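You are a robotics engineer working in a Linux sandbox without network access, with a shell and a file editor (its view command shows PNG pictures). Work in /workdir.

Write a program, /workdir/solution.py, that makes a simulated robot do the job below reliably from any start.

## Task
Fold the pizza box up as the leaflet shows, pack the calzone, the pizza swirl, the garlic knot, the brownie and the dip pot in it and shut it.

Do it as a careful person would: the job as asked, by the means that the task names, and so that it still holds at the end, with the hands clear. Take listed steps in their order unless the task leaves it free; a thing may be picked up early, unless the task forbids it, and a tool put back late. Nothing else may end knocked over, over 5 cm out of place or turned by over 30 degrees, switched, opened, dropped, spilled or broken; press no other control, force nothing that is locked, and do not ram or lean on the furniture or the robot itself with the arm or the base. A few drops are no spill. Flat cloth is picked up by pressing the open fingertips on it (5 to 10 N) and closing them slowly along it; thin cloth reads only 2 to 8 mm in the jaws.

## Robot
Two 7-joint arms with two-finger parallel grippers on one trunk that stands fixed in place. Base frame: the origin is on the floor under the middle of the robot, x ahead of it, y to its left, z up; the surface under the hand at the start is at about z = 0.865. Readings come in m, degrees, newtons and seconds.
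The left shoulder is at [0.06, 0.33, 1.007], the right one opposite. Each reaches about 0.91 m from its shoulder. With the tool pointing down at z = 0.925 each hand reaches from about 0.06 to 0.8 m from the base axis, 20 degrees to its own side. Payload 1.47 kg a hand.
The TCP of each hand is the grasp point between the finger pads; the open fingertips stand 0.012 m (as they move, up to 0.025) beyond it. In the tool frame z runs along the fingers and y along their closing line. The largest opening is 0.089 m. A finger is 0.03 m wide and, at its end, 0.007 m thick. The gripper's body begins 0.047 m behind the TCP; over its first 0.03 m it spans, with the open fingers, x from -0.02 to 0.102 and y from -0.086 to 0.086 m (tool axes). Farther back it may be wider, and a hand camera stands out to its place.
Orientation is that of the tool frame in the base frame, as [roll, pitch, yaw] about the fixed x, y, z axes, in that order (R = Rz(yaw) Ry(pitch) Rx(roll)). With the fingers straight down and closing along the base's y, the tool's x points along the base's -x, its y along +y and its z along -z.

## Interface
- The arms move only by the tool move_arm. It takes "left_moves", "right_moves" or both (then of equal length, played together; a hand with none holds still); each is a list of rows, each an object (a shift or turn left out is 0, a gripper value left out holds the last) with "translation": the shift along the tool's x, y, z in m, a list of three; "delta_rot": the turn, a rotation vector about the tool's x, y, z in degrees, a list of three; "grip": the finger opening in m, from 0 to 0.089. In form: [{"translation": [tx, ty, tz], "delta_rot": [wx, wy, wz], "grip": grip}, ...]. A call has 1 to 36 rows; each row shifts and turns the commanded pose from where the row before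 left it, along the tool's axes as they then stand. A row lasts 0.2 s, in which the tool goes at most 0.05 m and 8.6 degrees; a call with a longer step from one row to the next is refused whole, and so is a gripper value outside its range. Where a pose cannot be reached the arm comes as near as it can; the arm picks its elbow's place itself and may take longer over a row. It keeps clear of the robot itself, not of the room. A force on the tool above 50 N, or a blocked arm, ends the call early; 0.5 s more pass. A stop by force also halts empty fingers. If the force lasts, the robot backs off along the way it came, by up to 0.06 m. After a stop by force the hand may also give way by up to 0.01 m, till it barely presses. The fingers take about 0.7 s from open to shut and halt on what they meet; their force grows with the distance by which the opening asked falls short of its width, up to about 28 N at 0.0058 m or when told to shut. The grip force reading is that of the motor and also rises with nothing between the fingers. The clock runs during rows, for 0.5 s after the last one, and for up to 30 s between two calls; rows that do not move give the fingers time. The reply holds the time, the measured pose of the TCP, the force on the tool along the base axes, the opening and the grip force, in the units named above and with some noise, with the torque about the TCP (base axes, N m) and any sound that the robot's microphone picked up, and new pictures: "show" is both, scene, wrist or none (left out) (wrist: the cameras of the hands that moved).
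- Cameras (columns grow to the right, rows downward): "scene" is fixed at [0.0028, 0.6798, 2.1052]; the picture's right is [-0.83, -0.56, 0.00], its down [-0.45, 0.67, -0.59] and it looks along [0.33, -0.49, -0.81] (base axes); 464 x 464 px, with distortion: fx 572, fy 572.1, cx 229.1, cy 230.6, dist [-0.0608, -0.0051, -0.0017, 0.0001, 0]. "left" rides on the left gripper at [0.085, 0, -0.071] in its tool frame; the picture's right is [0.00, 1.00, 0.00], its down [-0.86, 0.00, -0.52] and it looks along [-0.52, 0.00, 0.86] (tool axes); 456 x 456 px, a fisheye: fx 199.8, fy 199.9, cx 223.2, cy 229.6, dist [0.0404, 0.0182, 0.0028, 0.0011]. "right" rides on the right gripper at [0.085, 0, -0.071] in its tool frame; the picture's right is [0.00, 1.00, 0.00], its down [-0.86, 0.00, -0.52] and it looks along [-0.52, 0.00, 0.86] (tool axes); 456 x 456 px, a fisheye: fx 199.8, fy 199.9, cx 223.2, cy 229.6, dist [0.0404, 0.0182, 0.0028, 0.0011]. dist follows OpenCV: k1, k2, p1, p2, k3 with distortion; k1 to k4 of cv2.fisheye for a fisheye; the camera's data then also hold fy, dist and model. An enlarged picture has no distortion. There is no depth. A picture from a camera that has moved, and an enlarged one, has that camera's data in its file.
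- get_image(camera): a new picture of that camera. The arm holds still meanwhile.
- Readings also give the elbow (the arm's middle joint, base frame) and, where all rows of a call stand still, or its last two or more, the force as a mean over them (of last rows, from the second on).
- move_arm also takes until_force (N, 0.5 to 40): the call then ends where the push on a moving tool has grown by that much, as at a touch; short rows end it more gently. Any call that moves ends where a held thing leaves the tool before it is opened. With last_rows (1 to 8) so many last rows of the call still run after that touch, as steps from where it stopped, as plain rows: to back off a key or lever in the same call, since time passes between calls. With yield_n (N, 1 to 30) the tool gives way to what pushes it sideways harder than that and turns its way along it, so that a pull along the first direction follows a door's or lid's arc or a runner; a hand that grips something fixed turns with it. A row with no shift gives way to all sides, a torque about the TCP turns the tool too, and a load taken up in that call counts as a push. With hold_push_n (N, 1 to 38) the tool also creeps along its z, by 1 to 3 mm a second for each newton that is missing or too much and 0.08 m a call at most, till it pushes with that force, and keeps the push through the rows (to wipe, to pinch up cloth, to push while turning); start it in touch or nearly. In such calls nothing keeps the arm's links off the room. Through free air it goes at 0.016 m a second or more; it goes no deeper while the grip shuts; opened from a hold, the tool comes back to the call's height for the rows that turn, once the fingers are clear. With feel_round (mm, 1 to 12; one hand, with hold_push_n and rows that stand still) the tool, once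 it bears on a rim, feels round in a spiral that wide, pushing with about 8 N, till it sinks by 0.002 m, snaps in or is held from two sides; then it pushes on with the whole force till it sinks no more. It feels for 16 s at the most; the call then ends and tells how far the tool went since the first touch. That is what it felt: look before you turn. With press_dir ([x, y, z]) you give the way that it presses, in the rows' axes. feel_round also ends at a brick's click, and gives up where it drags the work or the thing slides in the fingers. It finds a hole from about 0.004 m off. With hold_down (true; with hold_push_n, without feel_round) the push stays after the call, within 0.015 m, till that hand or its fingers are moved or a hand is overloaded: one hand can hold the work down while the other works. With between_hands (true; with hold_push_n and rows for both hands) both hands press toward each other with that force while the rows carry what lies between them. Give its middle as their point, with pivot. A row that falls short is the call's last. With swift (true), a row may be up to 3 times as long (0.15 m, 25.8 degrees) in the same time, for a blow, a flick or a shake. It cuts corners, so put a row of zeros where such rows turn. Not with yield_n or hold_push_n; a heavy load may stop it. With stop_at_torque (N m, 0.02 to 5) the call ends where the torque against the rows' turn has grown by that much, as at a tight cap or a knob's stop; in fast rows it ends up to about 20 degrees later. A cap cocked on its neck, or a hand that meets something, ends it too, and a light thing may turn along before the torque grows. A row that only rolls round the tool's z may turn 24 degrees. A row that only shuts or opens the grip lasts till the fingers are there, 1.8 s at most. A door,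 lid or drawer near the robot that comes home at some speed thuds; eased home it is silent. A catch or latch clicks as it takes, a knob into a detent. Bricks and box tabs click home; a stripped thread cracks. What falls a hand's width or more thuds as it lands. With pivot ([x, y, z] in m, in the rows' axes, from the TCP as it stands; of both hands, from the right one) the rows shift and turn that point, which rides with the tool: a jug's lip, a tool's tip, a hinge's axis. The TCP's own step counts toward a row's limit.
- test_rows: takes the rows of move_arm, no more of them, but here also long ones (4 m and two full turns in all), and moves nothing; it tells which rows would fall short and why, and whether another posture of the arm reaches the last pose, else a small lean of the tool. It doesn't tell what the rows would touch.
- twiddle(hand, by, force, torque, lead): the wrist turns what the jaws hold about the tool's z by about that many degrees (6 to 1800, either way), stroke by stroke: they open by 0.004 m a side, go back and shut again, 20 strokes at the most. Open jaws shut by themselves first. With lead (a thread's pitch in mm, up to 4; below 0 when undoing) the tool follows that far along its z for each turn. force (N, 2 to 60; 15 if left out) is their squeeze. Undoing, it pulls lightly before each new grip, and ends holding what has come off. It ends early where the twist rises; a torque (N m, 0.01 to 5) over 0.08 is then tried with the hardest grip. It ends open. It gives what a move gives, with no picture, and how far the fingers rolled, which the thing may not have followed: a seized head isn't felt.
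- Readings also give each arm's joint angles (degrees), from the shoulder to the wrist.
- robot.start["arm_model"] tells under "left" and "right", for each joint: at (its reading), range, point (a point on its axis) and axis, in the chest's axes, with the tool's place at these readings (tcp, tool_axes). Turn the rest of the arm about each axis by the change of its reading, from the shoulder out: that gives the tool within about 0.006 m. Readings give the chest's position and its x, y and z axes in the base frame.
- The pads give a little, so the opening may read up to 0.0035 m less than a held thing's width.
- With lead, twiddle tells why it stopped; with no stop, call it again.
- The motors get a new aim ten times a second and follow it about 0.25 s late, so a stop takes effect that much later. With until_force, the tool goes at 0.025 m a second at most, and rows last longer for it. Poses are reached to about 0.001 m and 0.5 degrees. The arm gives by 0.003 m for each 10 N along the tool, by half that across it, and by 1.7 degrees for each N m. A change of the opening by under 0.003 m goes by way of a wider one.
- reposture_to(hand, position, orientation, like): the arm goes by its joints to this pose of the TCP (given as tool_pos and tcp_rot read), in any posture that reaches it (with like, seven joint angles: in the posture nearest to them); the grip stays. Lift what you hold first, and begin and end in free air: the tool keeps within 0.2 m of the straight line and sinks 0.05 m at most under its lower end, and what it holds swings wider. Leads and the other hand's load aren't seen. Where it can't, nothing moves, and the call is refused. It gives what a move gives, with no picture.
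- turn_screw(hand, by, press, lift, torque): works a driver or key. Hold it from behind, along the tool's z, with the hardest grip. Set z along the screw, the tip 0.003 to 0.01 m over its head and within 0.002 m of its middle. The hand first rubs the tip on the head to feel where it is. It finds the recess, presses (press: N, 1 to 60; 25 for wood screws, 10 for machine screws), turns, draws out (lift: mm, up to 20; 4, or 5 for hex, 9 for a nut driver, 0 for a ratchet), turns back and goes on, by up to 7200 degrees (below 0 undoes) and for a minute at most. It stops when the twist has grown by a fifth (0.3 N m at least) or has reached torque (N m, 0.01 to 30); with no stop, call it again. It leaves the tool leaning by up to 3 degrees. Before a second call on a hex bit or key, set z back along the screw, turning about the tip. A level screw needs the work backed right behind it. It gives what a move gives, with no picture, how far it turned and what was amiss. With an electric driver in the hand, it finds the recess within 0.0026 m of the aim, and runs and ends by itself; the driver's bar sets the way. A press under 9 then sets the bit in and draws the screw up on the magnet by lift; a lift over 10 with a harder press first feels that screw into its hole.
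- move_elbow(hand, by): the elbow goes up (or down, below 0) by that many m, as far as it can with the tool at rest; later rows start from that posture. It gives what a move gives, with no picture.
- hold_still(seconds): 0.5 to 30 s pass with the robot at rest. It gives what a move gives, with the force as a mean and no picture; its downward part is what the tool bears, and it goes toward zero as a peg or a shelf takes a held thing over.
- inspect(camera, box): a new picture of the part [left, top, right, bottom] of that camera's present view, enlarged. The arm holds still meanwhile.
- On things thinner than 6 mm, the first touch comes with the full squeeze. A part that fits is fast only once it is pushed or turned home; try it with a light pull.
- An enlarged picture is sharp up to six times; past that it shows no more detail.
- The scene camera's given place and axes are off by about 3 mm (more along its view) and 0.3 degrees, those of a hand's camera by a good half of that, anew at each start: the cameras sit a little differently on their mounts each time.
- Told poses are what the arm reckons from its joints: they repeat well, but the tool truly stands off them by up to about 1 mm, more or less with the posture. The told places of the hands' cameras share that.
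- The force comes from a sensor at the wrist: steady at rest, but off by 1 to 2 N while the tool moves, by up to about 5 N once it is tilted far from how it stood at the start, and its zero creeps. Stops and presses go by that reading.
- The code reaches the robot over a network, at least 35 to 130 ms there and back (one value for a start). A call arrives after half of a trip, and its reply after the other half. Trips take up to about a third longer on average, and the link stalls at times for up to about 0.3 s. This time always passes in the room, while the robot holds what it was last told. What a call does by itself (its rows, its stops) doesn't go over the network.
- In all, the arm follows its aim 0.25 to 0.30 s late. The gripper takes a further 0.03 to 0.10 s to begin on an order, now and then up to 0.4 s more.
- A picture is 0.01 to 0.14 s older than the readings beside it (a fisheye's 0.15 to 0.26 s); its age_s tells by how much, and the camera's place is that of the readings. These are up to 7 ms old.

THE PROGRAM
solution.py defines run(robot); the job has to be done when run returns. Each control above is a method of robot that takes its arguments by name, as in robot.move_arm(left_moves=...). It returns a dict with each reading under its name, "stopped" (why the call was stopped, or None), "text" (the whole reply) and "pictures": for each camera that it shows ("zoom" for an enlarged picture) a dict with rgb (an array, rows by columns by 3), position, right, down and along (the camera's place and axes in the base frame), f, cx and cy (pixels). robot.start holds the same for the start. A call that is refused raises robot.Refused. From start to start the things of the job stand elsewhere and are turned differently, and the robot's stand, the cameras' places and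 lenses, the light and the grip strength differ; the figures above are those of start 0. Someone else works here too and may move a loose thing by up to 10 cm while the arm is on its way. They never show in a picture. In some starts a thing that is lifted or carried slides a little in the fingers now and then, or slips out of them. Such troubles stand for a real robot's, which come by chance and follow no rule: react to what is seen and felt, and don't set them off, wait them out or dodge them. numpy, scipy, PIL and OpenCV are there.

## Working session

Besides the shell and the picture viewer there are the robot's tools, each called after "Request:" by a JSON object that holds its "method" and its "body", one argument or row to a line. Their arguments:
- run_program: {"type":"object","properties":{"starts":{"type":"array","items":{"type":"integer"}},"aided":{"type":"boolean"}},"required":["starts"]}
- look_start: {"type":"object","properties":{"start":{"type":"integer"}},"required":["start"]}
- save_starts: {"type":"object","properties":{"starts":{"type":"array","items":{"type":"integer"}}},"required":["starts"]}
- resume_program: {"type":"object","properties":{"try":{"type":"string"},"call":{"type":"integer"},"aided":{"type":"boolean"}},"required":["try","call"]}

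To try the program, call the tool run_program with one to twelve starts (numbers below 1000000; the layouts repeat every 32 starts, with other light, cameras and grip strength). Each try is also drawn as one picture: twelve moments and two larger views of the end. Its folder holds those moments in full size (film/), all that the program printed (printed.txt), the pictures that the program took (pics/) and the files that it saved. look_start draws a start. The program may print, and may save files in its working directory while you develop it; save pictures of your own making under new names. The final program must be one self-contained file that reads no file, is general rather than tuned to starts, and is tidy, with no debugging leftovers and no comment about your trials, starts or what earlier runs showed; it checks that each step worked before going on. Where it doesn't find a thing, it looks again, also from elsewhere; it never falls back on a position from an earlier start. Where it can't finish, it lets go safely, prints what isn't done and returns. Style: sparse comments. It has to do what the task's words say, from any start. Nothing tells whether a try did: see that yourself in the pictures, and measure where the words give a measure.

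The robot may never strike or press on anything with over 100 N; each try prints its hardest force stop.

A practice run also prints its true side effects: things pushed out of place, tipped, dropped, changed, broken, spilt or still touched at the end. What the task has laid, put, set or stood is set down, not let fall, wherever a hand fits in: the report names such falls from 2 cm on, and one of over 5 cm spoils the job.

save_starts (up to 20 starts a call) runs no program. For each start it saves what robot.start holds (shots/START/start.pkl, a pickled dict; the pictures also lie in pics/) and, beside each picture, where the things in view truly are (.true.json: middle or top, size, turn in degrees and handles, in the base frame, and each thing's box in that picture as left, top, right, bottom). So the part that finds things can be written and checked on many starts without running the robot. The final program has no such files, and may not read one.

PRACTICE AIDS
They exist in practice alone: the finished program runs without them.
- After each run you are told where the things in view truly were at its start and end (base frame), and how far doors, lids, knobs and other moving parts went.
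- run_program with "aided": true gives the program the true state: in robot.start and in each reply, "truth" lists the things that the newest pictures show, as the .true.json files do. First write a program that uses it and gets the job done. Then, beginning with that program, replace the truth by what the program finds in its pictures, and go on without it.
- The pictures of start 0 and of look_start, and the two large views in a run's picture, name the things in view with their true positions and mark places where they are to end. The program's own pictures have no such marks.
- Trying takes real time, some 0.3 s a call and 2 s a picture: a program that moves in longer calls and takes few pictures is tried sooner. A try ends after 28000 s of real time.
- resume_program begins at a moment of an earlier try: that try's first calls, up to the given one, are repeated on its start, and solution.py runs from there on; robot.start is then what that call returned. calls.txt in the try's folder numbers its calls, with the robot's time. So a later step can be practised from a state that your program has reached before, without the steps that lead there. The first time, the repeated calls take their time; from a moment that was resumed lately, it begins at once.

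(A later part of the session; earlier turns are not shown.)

```bash
cd /workdir && cat src/b_model.py src/c_vision.py src/c_wfood.py dev/hook.py
```

```text
# ---------------------------------------------------------------- the box's shape

def blank():
    """name: (parent, a point of the hinge, direction away from it, outline that begins and ends at the hinge)."""
    def across(x0, x1, y0, y1):
        return [(x0, y0), (x1, y1), (x1, -y1), (x0, -y0)]

    panels = {
        'floor': (None, (0, 0), (1, 0), across(-91.6, 91.6, 86.5, 86.5)),
        'front': ('floor', (-91.6, 0), (-1, 0), across(-91.6, -139.6, 87.5, 87.5)),
        'rim': ('front', (-139.6, 0), (-1, 0), across(-139.6, -146.5, 83, 83)),
        'inner': ('rim', (-146.5, 0), (-1, 0), across(-146.5, -192, 83, 81)),
        'back': ('floor', (91.6, 0), (1, 0), across(91.6, 140.3, 86.5, 86.5)),
        'lid': ('back', (140.3, 0), (1, 0), across(140.3, 312, 82.2, 82.2)),
        'flap': ('lid', (312, 0), (1, 0), across(312, 352, 77, 65.5)),
    }
    for s, side in ARM.items():
        def mirrored(*points):
            return [(x, s * y) for x, y in points]

        panels[f'{side} side'] = ('floor', (0, s * 86.5), (0, s), mirrored(
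            (-88.2, 86.5), (-88.2, 134.5), (88.2, 134.5), (88.2, 86.5)))
        panels[f'{side} front ear'] = (f'{side} side', (-88.2, 0), (-1, 0), mirrored(
            (-88.2, 88.5), (-147.5, 88.5), (-147.5, 122), (-128, 132.5), (-88.2, 132.5)))
        panels[f'{side} back ear'] = (f'{side} side', (88.2, 0), (1, 0), mirrored(
            (88.2, 88.5), (143.5, 88.5), (143.5, 122), (125, 132.5), (88.2, 132.5)))
        panels[f'{side} wing'] = ('lid', (0, s * 82.2), (0, s), mirrored(
            (147, 82.2), (155, 99), (170, 113), (192, 122), (290, 122), (306, 82.2)))
    return panels


PANELS = blank()
HINGED_SIDES = {'front': (1,), 'rim': (1,), 'back': (1,), 'lid': (0, 1, 2),
                'left side': (0, 2), 'right side': (0, 2)}
CARRIES = {'front': ('rim', 'inner'), 'back': ('lid', 'left wing', 'right wing', 'flap'),
           'lid': ('left wing', 'right wing', 'flap')}


def fold(angles):
    """Each panel's rotation and shift from the flat blank into the box frame."""
    placed = {}
    for name, (parent, hinge, away, _) in PANELS.items():
        R0, t0 = placed.get(parent, (np.eye(3), np.zeros(3)))
        R, p = rot(np.cross(vec(*away, 0), Z), angles.get(name, 0)), vec(*hinge, 1.5)
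        placed[name] = R0 @ R, R0 @ (p - R @ p) + t0
    return placed


def flat_pieces(name, length=26):
    """A panel's edges as short pieces: five points, the outward normal, and the face (0: the hinge's outside)."""
    outline = np.array(PANELS[name][3], float)
    pieces = []
    for i, (a, b) in enumerate(zip(outline, np.roll(outline, -1, 0))):
        if i in HINGED_SIDES.get(name, ()) or np.linalg.norm(b - a) < 10:
            continue
        out = unit([(b - a)[1], -(b - a)[0]])
        out *= np.sign(out @ (a - outline.mean(0)))
        n = int(np.ceil(np.linalg.norm(b - a) / length))
        for k in range(n):
            line = a + (b - a) * ((k + np.linspace(.1, .9, 5)) / n)[:, None]
            if i == len(outline) - 1:
                pieces.append((np.c_[line + out, [0] * 5], vec(*out, 0), 0))
            else:
                pieces += [(np.c_[line, [1.5 + 1.5 * face] * 5], vec(*out, 0), face) for face in (1, -1)]
    return [np.array(column) for column in zip(*pieces)]


PIECES = {name: flat_pieces(name) for name in PANELS if name != 'floor'}


def covered(placed, eye, points, own=None):
    """Which points a panel hides from the eye."""
    hidden = np.zeros(len(points), bool)
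    for name, (R, t) in placed.items():
        if name == own:
            continue
        a, b = (eye - t) @ R - vec(0, 0, 1.5), (points - t) @ R - vec(0, 0, 1.5)
        share = a[2] / (a[2] - b[:, 2] + 1e-9)
        hit = a[:2] + share[:, None] * (b[:, :2] - a[:2])
        corners = np.array(PANELS[name][3], float)
        along, rel = np.roll(corners, -1, 0) - corners, hit[:, None] - corners
        turn = along[:, 0] * rel[..., 1] - along[:, 1] * rel[..., 0]
        hidden |= (share > 0) & (share < 1) & ((turn > 0).all(1) | (turn < 0).all(1))
    return hidden


def visible_edges(angles, eye, names=None):
    """The edge pieces that an eye in the box frame sees, and their outward normals."""
    placed, points, normals = fold(angles), [], []
    for name, (line, out, face) in PIECES.items():
        if names and name not in names:
            continue
        R, t = placed[name]
        line, out = line @ R.T + t, out @ R.T
        sight = unit(eye - line[:, 2])
        facing = sight @ R[:, 2]
        seen = np.where(face == 0, (facing < 0) & (angles.get(name, 0) > 45),
                        (face * facing > 0) | ((sight * out).sum(1) > .1))
        seen &= ~covered(placed, eye, line[:, 2], name)
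        points.append(line[seen])
        normals.append(out[seen])
    return np.concatenate(points), np.concatenate(normals)


# ---------------------------------------------------------------- pictures

def tones_of(rgb):
    """Brightness, warmth and greenness."""
    r, g, b = np.log(rgb).transpose(2, 0, 1)
    return np.dstack([(r + g + b) / 3, 3 * (r - b), 3 * (g - (r + b) / 2)])


class View:
    """A picture, its camera, and the hands that may stand in the way."""

    def __init__(self, picture, hands=(), white=None):
        self.cam, self.hands, self.blurs = picture, hands, {}
        self.mount(np.zeros(6), np.eye(3))
        self.rgb = np.asarray(picture['rgb'], np.float32)
        self.tones = tones_of(self.rgb + 8)
        # The gripper's white body, low in a hand camera's picture, shows the colour cast.
        self.white = np.median(self.tones[375:430, 170:280], (0, 1)) if white is None else white
        self.tones -= self.white

    def mount(self, error, tool):
        """Correct the told place of the camera by a shift and a turn, both in the tool's axes."""
        turn = Rotation.from_rotvec(tool @ np.radians(error[3:])).as_matrix()
        self.eye = vec(*self.cam['position']) * 1000 + tool @ error[:3]
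        self.axes = np.array([self.cam[k] for k in ('right', 'down', 'along')], float) @ turn.T

    def project(self, points):
        c = self.cam
        x, y, z = np.moveaxis((points - self.eye) @ self.axes.T, -1, 0)
        if c.get('model') == 'fisheye':
            r = np.hypot(x, y) + 1e-9
            t = np.arctan2(r, z)
            scale = t * np.polyval([*c['dist'][::-1], 1], t * t) / r
        else:
            scale = 1 / np.maximum(z, 1e-3)
        return np.stack([c['f'] * x * scale + c['cx'], c.get('fy', c['f']) * y * scale + c['cy']], -1) - .5

    def pixels_per_mm(self, point):
        return self.cam['f'] / np.linalg.norm(point - self.eye)

    def sees(self, points):
        uv, (h, w) = self.project(points), self.rgb.shape[:2]
        free = (uv > 3).all(-1) & (uv < (w - 4, h - 4)).all(-1)
        if self.cam.get('model') == 'fisheye':
            free &= np.linalg.norm(uv - (self.cam['cx'], self.cam['cy']), axis=-1) < .49 * w
        for tcp, R, gap in self.hands:
            a, b = (self.eye - tcp) @ R, (points - tcp) @ R
            for low, high in hand_boxes(gap):
                if not ((a > low) & (a < high)).all():
                    t0, t1 = (low - a) / (b - a + 1e-9), (high - a) / (b - a + 1e-9)
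                    enter, leave = np.minimum(t0, t1).max(-1), np.maximum(t0, t1).min(-1)
                    free &= ~((enter < leave) & (leave > 0) & (enter < 1))
        return free

    def sample(self, image, uv):
        flat = uv.reshape(-1, 2).astype(np.float32)
        grid = np.resize(flat, (-(-len(flat) // 1024), 1024, 2))
        got = cv2.remap(image, grid, None, cv2.INTER_LINEAR, borderMode=cv2.BORDER_REPLICATE)
        return got.reshape(grid.shape[0] * 1024, -1)[:len(flat)].reshape(*uv.shape[:-1], -1)

    def blurred(self, sigma):
        key = round(sigma, 1)
        if key not in self.blurs:
            self.blurs[key] = cv2.GaussianBlur(self.tones, (0, 0), key)
        return self.blurs[key]

    def match(self, pieces, reach):
        """How much pieces (..., n, 3) look like edges of card, from the tones reach mm to either side."""
        px = max(.7, reach * self.pixels_per_mm(pieces.reshape(-1, 3).mean(0)))
        uv, image = self.project(pieces), self.blurred(.6 * px)
        side = unit(uv[..., -1:, :] - uv[..., :1, :])[..., ::-1] * (px, -px)
        a, b = self.sample(image, uv + side).mean(-2), self.sample(image, uv - side).mean(-2)
        step = ((a - b) ** 2).sum(-1)
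        return step / (step + .1 ** 2) * np.maximum(card_like(a), card_like(b))

    def clear_tones(self):
        """The tones without the lens's haze, which the black fingers show; shade then leaves a colour as it is."""
        light = cv2.GaussianBlur(self.rgb ** 2.2, (0, 0), .8)
        haze = .72 * np.percentile(light[80:376, 80:376], 2, (0, 1)).astype(np.float32)
        return tones_of(np.maximum(light - haze, 200) ** (1 / 2.2)) - self.white.astype(np.float32)

    def plan(self, tones, z, x0, x1, y0, y1, step):
        """The tones on a level grid (rows along x), with the grid and what of it is seen."""
        gx, gy = np.meshgrid(np.arange(x0, x1, step), np.arange(y0, y1, step), indexing='ij')
        grid = np.dstack([gx, gy, np.full_like(gx, z)])
        return self.sample(tones, self.project(grid)), grid, self.sees(grid)


def hand_boxes(gap):
    """A hand's rough shape, as boxes in its tool frame."""
    inner, tip = gap / 2, fingertip(gap)
    boxes = [((-22, -56, -140), (35, 56, -47)), ((-58, -48, -330), (48, 48, -85)), ((70, -22, -110), (115, 22, -74))]
    for s in (1, -1):
        for y0, y1, z0, z1 in ((inner - 1, inner + 15, tip - 45, tip + 2), (inner, max(54, inner + 32), -50, tip - 42)):
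            boxes.append(((-17, min(s * y0, s * y1), z0), (17, max(s * y0, s * y1), z1)))
    return np.array(boxes, float)


def fingertip(gap):
    """How far the fingertips stand beyond the TCP."""
    return np.sqrt(55 ** 2 - (gap / 2 - 9) ** 2) - 30


def card_like(tones):
    return np.exp(-((tones[..., 1] - .14) / .3) ** 2) * np.clip(2 * tones[..., 0] + 2.6, 0, 1)


def pose_scores(views, angles, pose, trials, reach):
    total, count = np.zeros(len(trials)), 0
    for view in views:
        pieces, _ = visible_edges(angles, to_local(pose, view.eye))
        pieces = pieces[view.sees(to_world(pose, pieces[:, 2]))]
        if reach > 3:
            pieces = pieces[:, ::4]
        for i in range(0, len(trials) * bool(len(pieces)), 2000):
            x, y, yaw = trials[i:i + 2000].T[..., None, None]
            px, py, pz = np.moveaxis(pieces, -1, 0)
            moved = np.stack([x + px * cos(yaw) - py * sin(yaw), y + px * sin(yaw) + py * cos(yaw),
                              TABLE + pz + 0 * x], -1)
            total[i:i + 2000] += view.match(moved, reach).sum(1)
        count += len(pieces)
    return total / max(count, 1)


def fit_pose(views, angles, pose, span=12, turn=4):
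    """The pose within span and turn of the given one whose edges match best, and how well they do."""
    step = min(span / 4, 8)
    while True:
        shifts, turns = np.arange(-span, span + .01, step), np.arange(-turn, turn + .01, min(step / 3, turn))
        trials = pose + np.stack(np.meshgrid(shifts, shifts, turns), -1).reshape(-1, 3)
        scores = pose_scores(views, angles, pose, trials, max(step, 1))
        pose = trials[scores.argmax()]
        if step < .5:
            return pose, scores.max()
        span, turn, step = 1.5 * step, step / 2, step / 2


def fit_hinge(views, angles, pose, name, low, high):
    """The angle at which the edges of a panel, and of those that it carries, match best."""
    names = [name, *CARRIES.get(name, ())]

    def score(angle):
        found = []
        for view in views:
            pieces = to_world(pose, visible_edges({**angles, name: angle}, to_local(pose, view.eye), names)[0])
            pieces = pieces[view.sees(pieces[:, 2])]
            if len(pieces):
                found += list(view.match(pieces, 1))
        return sum(found) / (len(found) + 3)

    best = max(np.arange(low, high + 1, 2.), key=score)
    return max(best + np.arange(-1.5, 2, .5), key=score)


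def edge_marks(view, pose):
    """Where the flat blank's upper outline really runs in a picture: points, their pixels, and the normals there."""
    pieces, out = visible_edges({}, to_local(pose, view.eye))
    keep = (pieces[:, 2, 2] > 2) & view.sees(to_world(pose, pieces[:, 2]))
    keep &= ~covered(fold({}), vec(0, 0, 900), pieces[:, 2] * (1, 1, 0) + 6 * out)
    pieces, out = pieces[keep], out[keep]
    uv = view.project(to_world(pose, pieces))
    normal = unit(uv[:, -1] - uv[:, 0])[:, ::-1] * (1, -1)
    normal *= np.sign(((view.project(to_world(pose, pieces[:, 2] + out)) - uv[:, 2]) * normal).sum(1))[:, None]
    shifts = np.arange(-3.5, 3.6, .1)
    profile = view.sample(view.blurred(.7), uv[:, None] + shifts[:, None, None] * normal[:, None, None])[..., 0].mean(2)
    drop = profile[:, :-14] - profile[:, 14:]
    clear = drop.max(1) > .04
    return pieces[clear, 2], (uv[:, 2] + shifts[7 + drop.argmax(1), None] * normal)[clear], normal[clear]


def calibrate(shots):
    """Each hand camera's mounting error, from pictures (hand, view, tool axes, rough pose) of the blank at rest."""
    marks = [edge_marks(view, pose) for _, view, _, pose in shots]
    spread = np.tile([1.6, 1.6, 2.2, .17, .17, .17], 2)

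    def misses(x):
        errors, out = {LEFT: x[3:9], RIGHT: x[9:]}, [x[3:] / spread]
        for (hand, view, tool, _), (points, uv, normal) in zip(shots, marks):
            view.mount(errors[hand], tool)
            out.append(((view.project(to_world(x[:3], points)) - uv) * normal).sum(1))
        return np.concatenate(out)

    x = least_squares(misses, np.r_[shots[-1][3], np.zeros(12)], loss='soft_l1', f_scale=.6, x_scale='jac').x
    return x[:3], {LEFT: x[3:9], RIGHT: x[9:]}


def find_lane(views, pose):
    """The table's front and right edges, and points (x, y) of the other things on it."""
    step, window = 2, (pose[0] - 330, pose[0] + 260, pose[1] - 400, pose[1] + 480)
    total, weight = 0, 0
    for view in views:
        tones, grid, seen = view.plan(np.dstack([view.tones[..., 1], view.clear_tones()[..., 1]]), TABLE, *window, step)
        share = (seen / np.linalg.norm(grid - view.eye, axis=-1) ** 6)[..., None]
        total, weight = total + tones * share, weight + share
    warm, clear_warm = cv2.split(cv2.GaussianBlur((total / (weight + 1e-30)).astype(np.float32), (0, 0), 1.2))
    wood = cv2.morphologyEx((warm > .29).astype(np.uint8), cv2.MORPH_OPEN, np.ones((5, 5)))
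    count, labels, stats, _ = cv2.connectedComponentsWithStats(wood)
    table = np.isin(labels, 1 + np.flatnonzero(stats[1:, cv2.CC_STAT_AREA] * step ** 2 > 3000))
    rows, columns = np.flatnonzero(table.sum(1) * step > 120), np.flatnonzero(table.sum(0) * step > 80)
    if not len(rows) or not len(columns):
        return None
    front, right = grid[rows[0], 0, 0], grid[0, columns[0], 1]
    things = table & (clear_warm > .95) & (grid[..., 0] < front + 480)
    return front, right, grid[cv2.morphologyEx(things.astype(np.uint8), cv2.MORPH_OPEN, np.ones((4, 4))) > 0][:, :2]

# ---------------------------------------------------------------- the food

Food = namedtuple('Food', 'length width height shape tone spread squeeze')
FOODS = {
    'calzone': Food(64, 40, 15, 2.6, (-.6, 2.3, .29, .02), (.9, .65, .17, .07), 3),
    'pizza swirl': Food(48, 48, 16, 2, (-.6, 2.6, .13, .06), (.7, .85, .2, .15), 4.3),
    'garlic knot': Food(43, 43, 14, 2, (-.45, 1.72, .31, .02), (.8, .42, .16, .07), 3.7),
    'brownie': Food(42, 42, 19, 8, (-1.1, .76, -.27, .02), (.75, .8, .14, .15), 3.5),
    'dip pot': Food(47, 47, 22, 2, (-.6, .1, 1.25, .1), (1, .6, .75, .5), 3.5),
}
Sighting = namedtuple('Sighting', 'point yaw match')


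def beyond_outline(food, yaw, dx, dy):
    """About how far points lie outside a food's outline, and past which of its four sides."""
    u, v = (dx * cos(yaw) + dy * sin(yaw)) / food.length, (dy * cos(yaw) - dx * sin(yaw)) / food.width
    out = ((np.abs(u) ** food.shape + np.abs(v) ** food.shape) ** (1 / food.shape) - .5) * food.width
    return out, 2 * (u > v) + (u > -v)


def outline_score(like, food, yaw, step):
    """How well each place fits a food: alike inside its outline, and less so past each side."""
    ticks = np.arange(-int(44 / step), int(44 / step) + 1) * step
    out, sides = beyond_outline(food, yaw, ticks[:, None], ticks)
    slope = -out * np.exp(-(out / 3.5) ** 2)
    score = cv2.filter2D(like, -1, (out < -2) / (out < -2).sum())
    for side in range(4):
        inner, outer = np.maximum(slope, 0) * (sides == side), np.maximum(-slope, 0) * (sides == side)
        drop = np.maximum(cv2.filter2D(like, -1, inner / inner.sum() - outer / outer.sum()), 0)
        score *= (drop / (drop + .15)) ** .25
    return score


def fit_outline(like, grid, food, middle, yaws):
    """The middle and yaw, near a rough middle, that part the food best from what is round it."""
    near = np.linalg.norm(grid - middle, axis=-1) < food.length / 2 + 22
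    like, (dx, dy, _) = like[near], (grid[near] - middle).T

    def contrast(x, y, yaw):
        out = beyond_outline(food, yaw, dx - x, dy - y)[0]
        inside = np.clip(.5 - out / 3, 0, 1)
        ring = np.clip(.5 - (out - 8) / 3, 0, 1) - inside
        return like @ (inside / inside.sum() - ring / ring.sum())

    best = max(((0, 0, yaw) for yaw in yaws), key=lambda p: contrast(*p))
    for size in (2, 2, 1, 1, .5):
        steps = np.stack(np.meshgrid(*[(0, -size, size)] * 3), -1).reshape(-1, 3) * (1, 1, 3)
        best = max(best + steps, key=lambda p: contrast(*p))
    return middle + (*best[:2], 0), best[2]


def food_features(tones, step):
    tones = cv2.GaussianBlur(tones, (0, 0), 1 / step)
    green = cv2.GaussianBlur(tones[..., 2], (0, 0), 2.5 / step)
    speckle = np.sqrt(cv2.GaussianBlur((tones[..., 2] - green) ** 2, (0, 0), 3 / step))
    return np.dstack([tones[..., :2], green, speckle])


def find_food(view, window, support, step=1.5):
    """name: sighting, for each food that shows in the window (x0, x1, y0, y1) if it lies at that height."""
    tones, grid, seen = view.plan(view.clear_tones(), TABLE + support + 17, *window, step)
    features = food_features(tones, step)
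    fits = {}
    for name, food in FOODS.items():
        like = seen / (1 + (((features - food.tone) / food.spread) ** 2).sum(-1) ** 2)
        yaws = range(0, 180 if food.length > food.width else 90 if food.shape > 2 else 1, 15)
        fits[name] = np.max([outline_score(like.astype(np.float32), food, yaw, step) for yaw in yaws], 0), like, yaws
    found, free = {}, seen.copy()
    while fits:
        name = max(fits, key=lambda n: (fits[n][0] * free).max())
        score, like, yaws = fits.pop(name)
        best = np.unravel_index((score * free).argmax(), free.shape)
        if (score * free)[best] < .42:
            break
        middle, yaw = fit_outline(like, grid, FOODS[name], grid[best], yaws)
        found[name] = Sighting(at_height(view.eye, middle, support + FOODS[name].height), yaw, score[best])
        free &= np.linalg.norm(grid - middle, axis=-1) > 36
    return found


def at_height(eye, point, z):
    """Where the line of sight through a point is z above the table."""
    return eye + (point - eye) * (TABLE + z - eye[2]) / (point[2] - eye[2])


def crossing(eye_a, point_a, eye_b, point_b):
    """The point of the first line of sight that is nearest to the second, and how far the two miss each other."""
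    a, b = np.linalg.lstsq(np.c_[point_a - eye_a, eye_b - point_b], eye_b - eye_a, rcond=None)[0]
    on_a, on_b = eye_a + a * (point_a - eye_a), eye_b + b * (point_b - eye_b)
    return on_a, np.linalg.norm(on_a - on_b)


# ---- dev only
import pickle,builtins
def print(*a): builtins.print(*a,file=open('log.txt','a'))
np.set_printoptions(precision=1, suppress=True, linewidth=200)
SHORT={'left side':'Ls','right side':'Rs','left front ear':'LF','right front ear':'RF','left back ear':'LB','right back ear':'RB','front':'fw','rim':'wt','inner':'iw','back':'bw','lid':'lid','left wing':'Lw','right wing':'Rw','flap':'fl'}
LONG={'front':'front wall','rim':'wall top','inner':'inner wall','back':'back wall','left wing':'left lid wing','right wing':'right lid wing','flap':'lid flap'}
MODEL={'left': {'at': [64.8, -42.75, -35.4, 123.09, -23.25, 93.62, -144.33], 'point': [[0.06, 0.33, 0.0], [0.06, 0.33, 0.0], [-0.0247, 0.51, 0.2152], [0.0162, 0.4945, 0.2442], [0.308, 0.3224, 0.3368], [0.308, 0.3224, 0.3368], [0.3697, 0.2781, 0.2397]], 'axis': [[0.0, 0.0, -1.0], [0.9048, 0.4258, 0.0], [0.289, -0.6142, -0.7343], [0.5564, 0.732, -0.3932], [-0.8105, 0.5824, -0.0627], [0.5835, 0.8121, 0.0008], [-0.0001, -0.0009, 1.0]], 'tcp': [0.3697, 0.2783, 0.0899]}, 'right': {'at': [36.71, -7.2, 3.68, 98.06, 0.45, 89.27, -139.69], 'point': [[0.06, -0.33, 0.0], [0.06, -0.33, 0.0], [0.0306, -0.352, 0.2907], [0.0702, -0.3182, 0.2973], [0.3317, -0.0952, 0.3695], [0.3317, -0.0952, 0.3695], [0.3894, -0.0461, 0.2723]], 'axis': [[0.0, 0.0, 1.0], [-0.5978, 0.8016, 0.0], [-0.1005, -0.0749, 0.9921], [-0.6476, 0.7619, -0.008], [0.762, 0.6474, -0.0152], [-0.6475, 0.762, -0.0002], [-0.0017, -0.0018, -1.0]], 'tcp': [0.3892, -0.0464, 0.1225]}}
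def I(v): return '('+','.join(str(int(round(x))) for x in v)+')'
def links(r,h):
    m=MODEL[h]; R,t=np.eye(3),np.zeros(3); P=[];ax=[]
    for at,q,p,a in zip(m['at'],r[h+'_joint angles'],m['point'],m['axis']):
        p=np.array(p); P.append(R@p+t); ax.append(R@a); Q=rot(a,q-at); t=R@(p-Q@p)+t; R=R@Q
    tcp=R@np.array(m['tcp'])+t
    pts=np.array([P[1],P[2],P[3],P[4]+ax[4]*.30,P[4],P[6]+ax[6]*.097,tcp+ax[6]*.07])*1000+vec(0,0,1007)
    return np.concatenate([np.linspace(a,b,12) for a,b in zip(pts,pts[1:])])
def extra(r):
    return ' | '.join(l for l in r['text'].split('\n') if l and not l.startswith(('left_','right_','chest','time_s','left joints allow','right joints allow','hardest press','stops so far')))
class Spy:
    "wraps the robot: logs each call with the truth"
    def __init__(s,robot):
        s.r=robot; s.start=robot.start; s.Refused=robot.Refused; s.T={}; s.fresh=set(); s.n=0; s.job=None; s.note(robot.start); s.dump=[]
    def note(s,r):
        if r.get('truth'): s.T.update({t['name']:t for t in r['truth']}); s.fresh={t['name'] for t in r['truth']}
    def angles(s,fresh=False):
        k={n:'pizza box '+LONG.get(n,n) for n in SHORT}
        return {n:s.T[v].get('now',0) for n,v in k.items() if v in (s.fresh if fresh else s.T)}
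    def pose(s):
        if 'pizza box' not in s.T: return None
        t=s.T['pizza box']; return vec(t['centre'][0]*1000,t['centre'][1]*1000,(t['yaw']+180)%180-90)
    def state(s):
        o=[f'{SHORT[n]}{a:.0f}' for n,a in s.angles(True).items() if abs(a)>.9]
        if 'pizza box' in s.fresh:
            t=s.T['pizza box']; o.append('box'+I(s.pose()-s.job.arms.frame)+(f"t{t['tilt']}" if t['tilt'] else ''))
        if getattr(s,'item',None) in s.fresh:
            t=s.T[s.item]; o.append(s.item[:3]+I(to_local(s.job.arms.frame,vec(*t['centre'])*1000))+(f"t{t['tilt']}" if t['tilt'] else ''))
        o=[x for x in o if not re.fullmatch(r'(Ls|Rs|LF|RF|LB|RB|fw|wt|iw|Lw|Rw)(8[5-9]|9[0-7])',x)]
        return ' '.join(o if not getattr(s,'item',None) else o[-2:])
    def __getattr__(s,name):
        def call(**kw):
            r=getattr(s.r,name)(**kw); s.n+=1; s.note(r)
            if name in('move_arm','move_elbow','reposture_to','hold_still'):
                a=s.job.arms; a.now=r; o=''; s.dump.append({k:v for k,v in r.items() if k.startswith(('left_','right_','time'))}); pickle.dump(s.dump,open('joints.pkl','wb'))
                for h in ARM:
                    if ARM[h]+'_moves' in kw or name!='move_arm':
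                        F=a.read(h,'force')@rot(Z,a.frame[2]); at=attitude_of(a.tool(h)[1],h)
                        o+=f" {ARM[h][0].upper()}{I(a.tip(h))}a{I(at)}F{I(F)}g{a.gap(h):.0f}"+(f"f{a.read(h,'finger_force'):.1f}" if getattr(s,"item",None) else "")
                A,B=links(r,'left'),links(r,'right'); d=np.linalg.norm(A[:,None]-B,axis=2); i,j=np.unravel_index(d.argmin(),d.shape)
                w=B[:,1].min()-getattr(s.job,'right_edge',-999)+170
                odd=extra(r).replace('; the commanded pose is now the measured one','')
                if 'as much as was asked' in odd: odd='touch '+odd.split('stopped in')[0]
                print(f"#{s.n} t{r['time_s']:.0f}{o} {s.state()}"+(f' d{d.min():.0f}({i//12}{j//12})' if d.min()<150 else '')+(f' wall{w:.0f}' if w<110 else '')+(' !! '+odd[:250] if odd else '')+(' REPOSTURE '+I(kw['like'])+I(r[kw['hand']+'_joint angles']) if name=='reposture_to' else ''))
            return r
        return call
_look=Job.look
def look(self,*a,**k):
    spy=self.robot; before=(self.arms.frame.copy(),dict(self.angles))
    try: m=_look(self,*a,**k)
    finally:
        pickle.dump(dict(pics=[v.cam for v in self.views],hands=[v.hands for v in self.views],white=self.white,mounts=self.mounts,before=before,hinges=a,frame=self.arms.frame,angles=self.angles,tpose=spy.pose(),tangles=spy.angles(),T=spy.T),open(f'look{spy.n:03d}.pkl','wb'))
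    T=spy.angles(); tp=spy.pose()
    print(f'LOOK {spy.n} {self.arms.frame} m{m:.2f} err',None if tp is None else self.arms.frame-tp,' '.join(f"{SHORT[n]}{self.angles[n]:.0f}/{T.get(n,np.nan):.0f}" for n,*_ in a))
    return m
Job.look=look
_spy=Job.spy
def spy_(self,hand,*a,**k):
    v,F=_spy(self,hand,*a,**k); T=self.robot.T
    pickle.dump(dict(pic=v.cam,hands=v.hands,white=v.white,mount=self.mounts[hand],hand=hand,T=T,a=a,k=k,frame=self.arms.frame,angles=self.angles),open(f'spy{self.robot.n:03d}.pkl','wb'))
    print('SPY',self.robot.n,*[f"{n[:3]}{f.match:.2f}"+(I(f.point[:2]-vec(*T[n]['centre'][:2])*1000) if n in T else '') for n,f in F.items()])
    return v,F
Job.spy=spy_
_aim=Job.aim_at
def aim_(self,hand,name):
    r=_aim(self,hand,name); print('AIM',r); return r
Job.aim_at=aim_
_fp=fit_pose
def fit_pose(views,angles,pose,span=12,turn=4):
    r=_fp(views,angles,pose,span,turn)
    if len(views)==1 and angles: print('GLANCE',span,r[0]-pose,f'{r[1]:.2f}')
    return r
def save(job): print('STATE',job.robot.n,repr({k:(v.round(2).tolist() if isinstance(v,np.ndarray) else {a:np.round(b,3).tolist() for a,b in v.items()} if isinstance(v,dict) else float(v)) for k,v in dict(frame=job.arms.frame,angles=job.angles,white=job.white,mounts=job.mounts,front_edge=job.front_edge,right_edge=job.right_edge,things=np.array([[x,job.things[np.abs(job.things[:,0]-x)<=5,1].min()] for x in np.arange(200,1000,10) if (np.abs(job.things[:,0]-x)<=5).any()])).items()}))
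def devrun(*a,**k):
    try: return devrun0(*a,**k)
    except Exception as e:
        import traceback; print('EXC',traceback.format_exc()[-900:])
def devrun0(robot,first=0,last=99,state=None,tries=3):
    spy=Spy(robot); job=spy.job=Job(spy)
    if state:
        job.arms.frame=vec(*state.pop('frame')); job.angles=state.pop('angles')
        if 'lane_end' in state: l=state.pop('lane_end'); state['things']=[[x,l] for x in range(200,1000,10)]
        for k,v in state.items(): setattr(job,k,{a:np.array(b) for a,b in v.items()} if isinstance(v,dict) else np.array(v) if isinstance(v,list) else v)
        job.arms.elbow_room=max(115,-185-job.right_edge)
    else:
        job.survey(); print('survey',job.arms.frame,spy.pose(),{k:v.round(2).tolist() for k,v in job.mounts.items()},job.front_edge,job.right_edge,job.things[:,1].min())
    for i,(name,step) in enumerate(job.steps()):
        if not first<=i<=last: continue
        save(job)
        spy.item=name[9:] if name.startswith('pack') else None
        def logged():
            print('==',i,name); ok=step()
            if not ok: print('   CHECK FAILED')
            return ok
        if not job.attempt(logged,tries) and not spy.item: return job
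    save(job); print('END',{n:(I(to_local(spy.pose(),vec(*spy.T[n]['centre'])*1000)),spy.T[n]['tilt']) for n in FOODS if n in spy.T},{SHORT[k]:round(v) for k,v in spy.angles().items()})
    return job
```

Request:
{"method": "run_program", "body": {
  "starts": [35,40,42,43,45,46,47,48,49,50,51,24],
  "aided": true
}}

```text
start 35: the program ran to its end; ended at 404 s after 149 calls; force stops 0; side effects: none; picture: runs/055_start35/film.png
truly, at the start (base frame, m): pizza box middle [0.465, -0.267, 0.866], turned -82.0 degrees; calzone middle [0.435, 0.162, 0.888], turned -6.0 degrees; pizza box inside top [0.467, -0.267, 0.868], turned -82.0 degrees; pizza swirl middle [0.45, 0.003, 0.886], turned -96.0 degrees; garlic knot middle [0.37, 0.019, 0.888], turned -96.0 degrees; brownie middle [0.383, 0.096, 0.887], turned -96.0 degrees; dip pot middle [0.464, 0.082, 0.888], turned -96.0 degrees; serving board middle [0.422, 0.089, 0.871], turned -100.0 degrees; pizza box left front ear middle [0.333, -0.175, 0.866], turned to -0.0 degrees (shut 90.0, open 0.0); pizza box wall top middle [0.323, -0.288, 0.866], turned to -0.0 degrees (shut 90.0, open 0.0); pizza box front wall middle [0.35, -0.284, 0.866], turned to -0.0 degrees (shut 90.0, open 0.0); pizza box inner wall middle [0.296, -0.291, 0.866], turned to -0.0 degrees (shut 90.0, open 0.0); pizza box left side middle [0.449, -0.158, 0.866], turned to 0.0 degrees (shut 90.0, open 0.0); pizza box right front ear middle [0.364, -0.393, 0.866], turned to -0.0 degrees (shut 90.0, open 0.0); slice of bread middle [0.645, 0.14, 0.893], turned -80.0 degrees; pizza box right side middle [0.481, -0.377, 0.866], turned to 0.0 degrees (shut 90.0, open 0.0)
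truly, at the end (base frame, m): pizza box middle [0.438, -0.168, 0.867], turned -92.0 degrees; calzone middle [0.435, 0.162, 0.888], turned -6.0 degrees; pizza box inside top [0.439, -0.168, 0.868], turned -92.0 degrees; pizza swirl middle [0.45, 0.003, 0.886], turned -96.0 degrees; garlic knot middle [0.37, 0.019, 0.888], turned -96.0 degrees; brownie middle [0.383, 0.096, 0.887], turned -96.0 degrees; dip pot middle [0.464, 0.082, 0.888], turned -96.0 degrees; pizza box left back ear middle [0.528, -0.111, 0.89], turned to 88.6 degrees (shut 90.0, open 0.0); pizza box right back ear middle [0.525, -0.23, 0.891], turned to 88.0 degrees (shut 90.0, open 0.0); pizza box left side middle [0.44, -0.082, 0.891], turned to 90.6 degrees (shut 90.0, open 0.0); pizza box right side middle [0.435, -0.255, 0.891], turned to 90.1 degrees (shut 90.0, open 0.0); pizza box right lid wing middle [0.665, -0.255, 0.885], turned to 94.6 degrees (shut 90.0, open 0.0); pizza box left lid wing middle [0.67, -0.078, 0.878], turned to 36.2 degrees (shut 90.0, open 0.0); pizza box back wall middle [0.553, -0.171, 0.867], turned to -0.2 degrees (shut 90.0, open 0.0); pizza box lid middle [0.664, -0.174, 0.866], turned to 0.1 degrees (shut 90.0, open 0.0); serving board middle [0.422, 0.089, 0.871], turned -100.0 degrees
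truly, parts that move: pizza box left front ear turns from 90 (shut) to 0 (open) degrees: -0 at the start, -65.3 to 157.9 on the way, 89.6 at the end; pizza box wall top turns from 90 (shut) to 0 (open) degrees: -0 at the start, -0 to 92.5 on the way, 81.4 at the end; pizza box front wall turns from 90 (shut) to 0 (open) degrees: -0 at the start, -0 to 90.5 on the way, 89.5 at the end; pizza box inner wall turns from 90 (shut) to 0 (open) degrees: -0 at the start, -0 to 108.9 on the way, 97.6 at the end; pizza box left side turns from 90 (shut) to 0 (open) degrees: 0 at the start, 0 to 156.8 on the way, 90.6 at the end; pizza box right front ear turns from 90 (shut) to 0 (open) degrees: -0 at the start, -69.4 to 155.5 on the way, 89.6 at the end; pizza box right side turns from 90 (shut) to 0 (open) degrees: 0 at the start, 0 to 158 on the way, 90.1 at the end; pizza box left back ear turns from 90 (shut) to 0 (open) degrees: 0 at the start, -65.3 to 153.8 on the way, 88.6 at the end

start 40: the program ran to its end; ended at 23 s after 8 calls; force stops 0; side effects: none; picture: runs/055_start40/film.png
truly, at the start (base frame, m): pizza box middle [0.46, -0.071, 0.866], turned -89.0 degrees; calzone middle [0.336, 0.144, 0.888], turned 167.0 degrees; pizza box inside top [0.462, -0.071, 0.868], turned -89.0 degrees; pizza swirl middle [0.342, 0.303, 0.886], turned 77.0 degrees; garlic knot middle [0.42, 0.277, 0.888], turned 77.0 degrees; brownie middle [0.397, 0.202, 0.887], turned 77.0 degrees; dip pot middle [0.318, 0.227, 0.888], turned 77.0 degrees; pizza box left side middle [0.459, 0.039, 0.866], turned to 0.0 degrees (shut 90.0, open 0.0); pizza box left back ear middle [0.574, 0.041, 0.866], turned to 0.0 degrees (shut 90.0, open 0.0);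 pizza box back wall middle [0.576, -0.07, 0.866], turned to -0.0 degrees (shut 90.0, open 0.0); pizza box left front ear middle [0.341, 0.038, 0.866], turned to -0.0 degrees (shut 90.0, open 0.0); pizza box front wall middle [0.344, -0.073, 0.866], turned to -0.0 degrees (shut 90.0, open 0.0); pizza box wall top middle [0.317, -0.073, 0.866], turned to -0.0 degrees (shut 90.0, open 0.0); pizza box right side middle [0.462, -0.182, 0.866], turned to 0.0 degrees (shut 90.0, open 0.0); pizza box inner wall middle [0.29, -0.074, 0.866], turned to 0.0 degrees (shut 90.0, open 0.0); toaster browning dial middle [0.642, 0.42, 0.903], turned to 100.0 degrees (shut 0.0, open 250.0)
truly, at the end (base frame, m): pizza box middle [0.46, -0.071, 0.866], turned -89.0 degrees; calzone middle [0.336, 0.144, 0.888], turned 167.0 degrees; pizza box inside top [0.462, -0.071, 0.868], turned -89.0 degrees; pizza swirl middle [0.342, 0.303, 0.886], turned 77.0 degrees; garlic knot middle [0.42, 0.277, 0.888], turned 77.0 degrees; brownie middle [0.397, 0.202, 0.887], turned 77.0 degrees; dip pot middle [0.318, 0.227, 0.888], turned 77.0 degrees; pizza box left side middle [0.459, 0.039, 0.866], turned to 0.0 degrees (shut 90.0, open 0.0); pizza box right side middle [0.462, -0.182, 0.866], turned to 0.0 degrees (shut 90.0, open 0.0); pizza box left back ear middle [0.574, 0.041, 0.866], turned to 0.0 degrees (shut 90.0, open 0.0); pizza box right back ear middle [0.577, -0.18, 0.866], turned to 0.0 degrees (shut 90.0, open 0.0); pizza box left front ear middle [0.341, 0.038, 0.866], turned to -0.0 degrees (shut 90.0, open 0.0); pizza box right front ear middle [0.344, -0.184, 0.866], turned to -0.0 degrees (shut 90.0, open 0.0); pizza box back wall middle [0.576, -0.07, 0.866], turned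 to -0.0 degrees (shut 90.0, open 0.0); pizza box front wall middle [0.344, -0.073, 0.866], turned to -0.0 degrees (shut 90.0, open 0.0); pizza box wall top middle [0.317, -0.073, 0.866], turned to -0.0 degrees (shut 90.0, open 0.0)
truly, parts that move: pizza box left side turns from 90 (shut) to 0 (open) degrees: 0 at the start, 0 to 0 on the way, 0 at the end; pizza box left back ear turns from 90 (shut) to 0 (open) degrees: 0 at the start, 0 to 0 on the way, 0 at the end; pizza box back wall turns from 90 (shut) to 0 (open) degrees: -0 at the start, -0 to -0 on the way, -0 at the end; pizza box left front ear turns from 90 (shut) to 0 (open) degrees: -0 at the start, -0 to -0 on the way, -0 at the end; pizza box front wall turns from 90 (shut) to 0 (open) degrees: -0 at the start, -0 to -0 on the way, -0 at the end; pizza box wall top turns from 90 (shut) to 0 (open) degrees: -0 at the start, -0 to -0 on the way, -0 at the end; pizza box right side turns from 90 (shut) to 0 (open) degrees: 0 at the start, 0 to 0 on the way, 0 at the end; pizza box inner wall turns from 90 (shut) to 0 (open) degrees: 0 at the start, 0 to 0 on the way, 0 at the end

start 42: the program ran to its end; ended at 630 s after 274 calls; force stops 0; side effects: none; picture: runs/055_start42/film.png
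truly, at the start (base frame, m): pizza box middle [0.481, -0.191, 0.866], turned -99.0 degrees; calzone middle [0.394, 0.072, 0.888], turned -162.0 degrees; pizza box inside top [0.482, -0.191, 0.868], turned -99.0 degrees; pizza swirl middle [0.318, 0.212, 0.886], turned 108.0 degrees; garlic knot middle [0.398, 0.23, 0.888], turned 108.0 degrees; brownie middle [0.416, 0.154, 0.887], turned 108.0 degrees; dip pot middle [0.337, 0.134, 0.888], turned 108.0 degrees; serving board middle [0.377, 0.144, 0.871], turned 104.0 degrees; pizza box front wall middle [0.366, -0.172, 0.866], turned to -0.0 degrees (shut 90.0, open 0.0); pizza box wall top middle [0.339, -0.168, 0.866], turned to -0.0 degrees (shut 90.0, open 0.0); pizza box left front ear middle [0.382, -0.063, 0.866], turned to -0.0 degrees (shut 90.0, open 0.0); pizza box inner wall middle [0.313, -0.163, 0.866], turned to 0.0 degrees (shut 90.0, open 0.0); pizza box left side middle [0.498, -0.081, 0.866], turned to 0.0 degrees (shut 90.0, open 0.0); slice of bread middle [0.595, 0.19, 0.893], turned -80.0 degrees; pizza box right front ear middle [0.347, -0.281, 0.866], turned to -0.0 degrees (shut 90.0, open 0.0); pizza box right side middle [0.463, -0.3, 0.866], turned to 0.0 degrees (shut 90.0, open 0.0)
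truly, at the end (base frame, m): pizza box left lid wing middle [0.438, -0.098, 0.895], turned to 93.5 degrees (shut 90.0, open 0.0); pizza box right lid wing middle [0.435, -0.259, 0.895], turned to 94.8 degrees (shut 90.0, open 0.0); pizza box left side middle [0.434, -0.092, 0.891], turned to 90.6 degrees (shut 90.0, open 0.0); pizza box right side middle [0.431, -0.265, 0.891], turned to 90.0 degrees (shut 90.0, open 0.0); pizza box lid middle [0.439, -0.179, 0.914], turned to 93.1 degrees (shut 90.0, open 0.0); pizza box wall top middle [0.344, -0.177, 0.915], turned to 86.4 degrees (shut 90.0, open 0.0); pizza box back wall middle [0.525, -0.181, 0.891], turned to 87.4 degrees (shut 90.0, open 0.0); pizza box inner wall middle [0.348, -0.177, 0.891], turned to 92.7 degrees (shut 90.0, open 0.0); pizza box front wall middle [0.341, -0.177, 0.891], turned to 89.4 degrees (shut 90.0, open 0.0); serving board middle [0.377, 0.144, 0.871], turned 104.0 degrees; slice of bread middle [0.595, 0.19, 0.893], turned -80.0 degrees; wooden board middle [0.685, 0.17, 0.876], turned -2.0 degrees; bread roll middle [0.745, 0.16, 0.91]
truly, parts that move: pizza box front wall turns from 90 (shut) to 0 (open) degrees: -0 at the start, -0 to 90.5 on the way, 89.4 at the end; pizza box wall top turns from 90 (shut) to 0 (open) degrees: -0 at the start, -0 to 91.8 on the way, 86.4 at the end; pizza box left front ear turns from 90 (shut) to 0 (open) degrees: -0 at the start, -67.2 to 157.5 on the way, 89.6 at the end; pizza box inner wall turns from 90 (shut) to 0 (open) degrees: 0 at the start, 0 to 109.5 on the way, 92.7 at the end; pizza box left side turns from 90 (shut) to 0 (open) degrees: 0 at the start, 0 to 157.4 on the way, 90.6 at the end; pizza box right front ear turns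 from 90 (shut) to 0 (open) degrees: -0 at the start, -68.8 to 155.1 on the way, 89.6 at the end; pizza box right side turns from 90 (shut) to 0 (open) degrees: 0 at the start, 0 to 157.8 on the way, 90 at the end; pizza box left back ear turns from 90 (shut) to 0 (open) degrees: 0 at the start, -67.2 to 154.6 on the way, 89.5 at the end

start 43: the program ran to its end; ended at 577 s after 257 calls; force stops 0; side effects: none; picture: runs/055_start43/film.png
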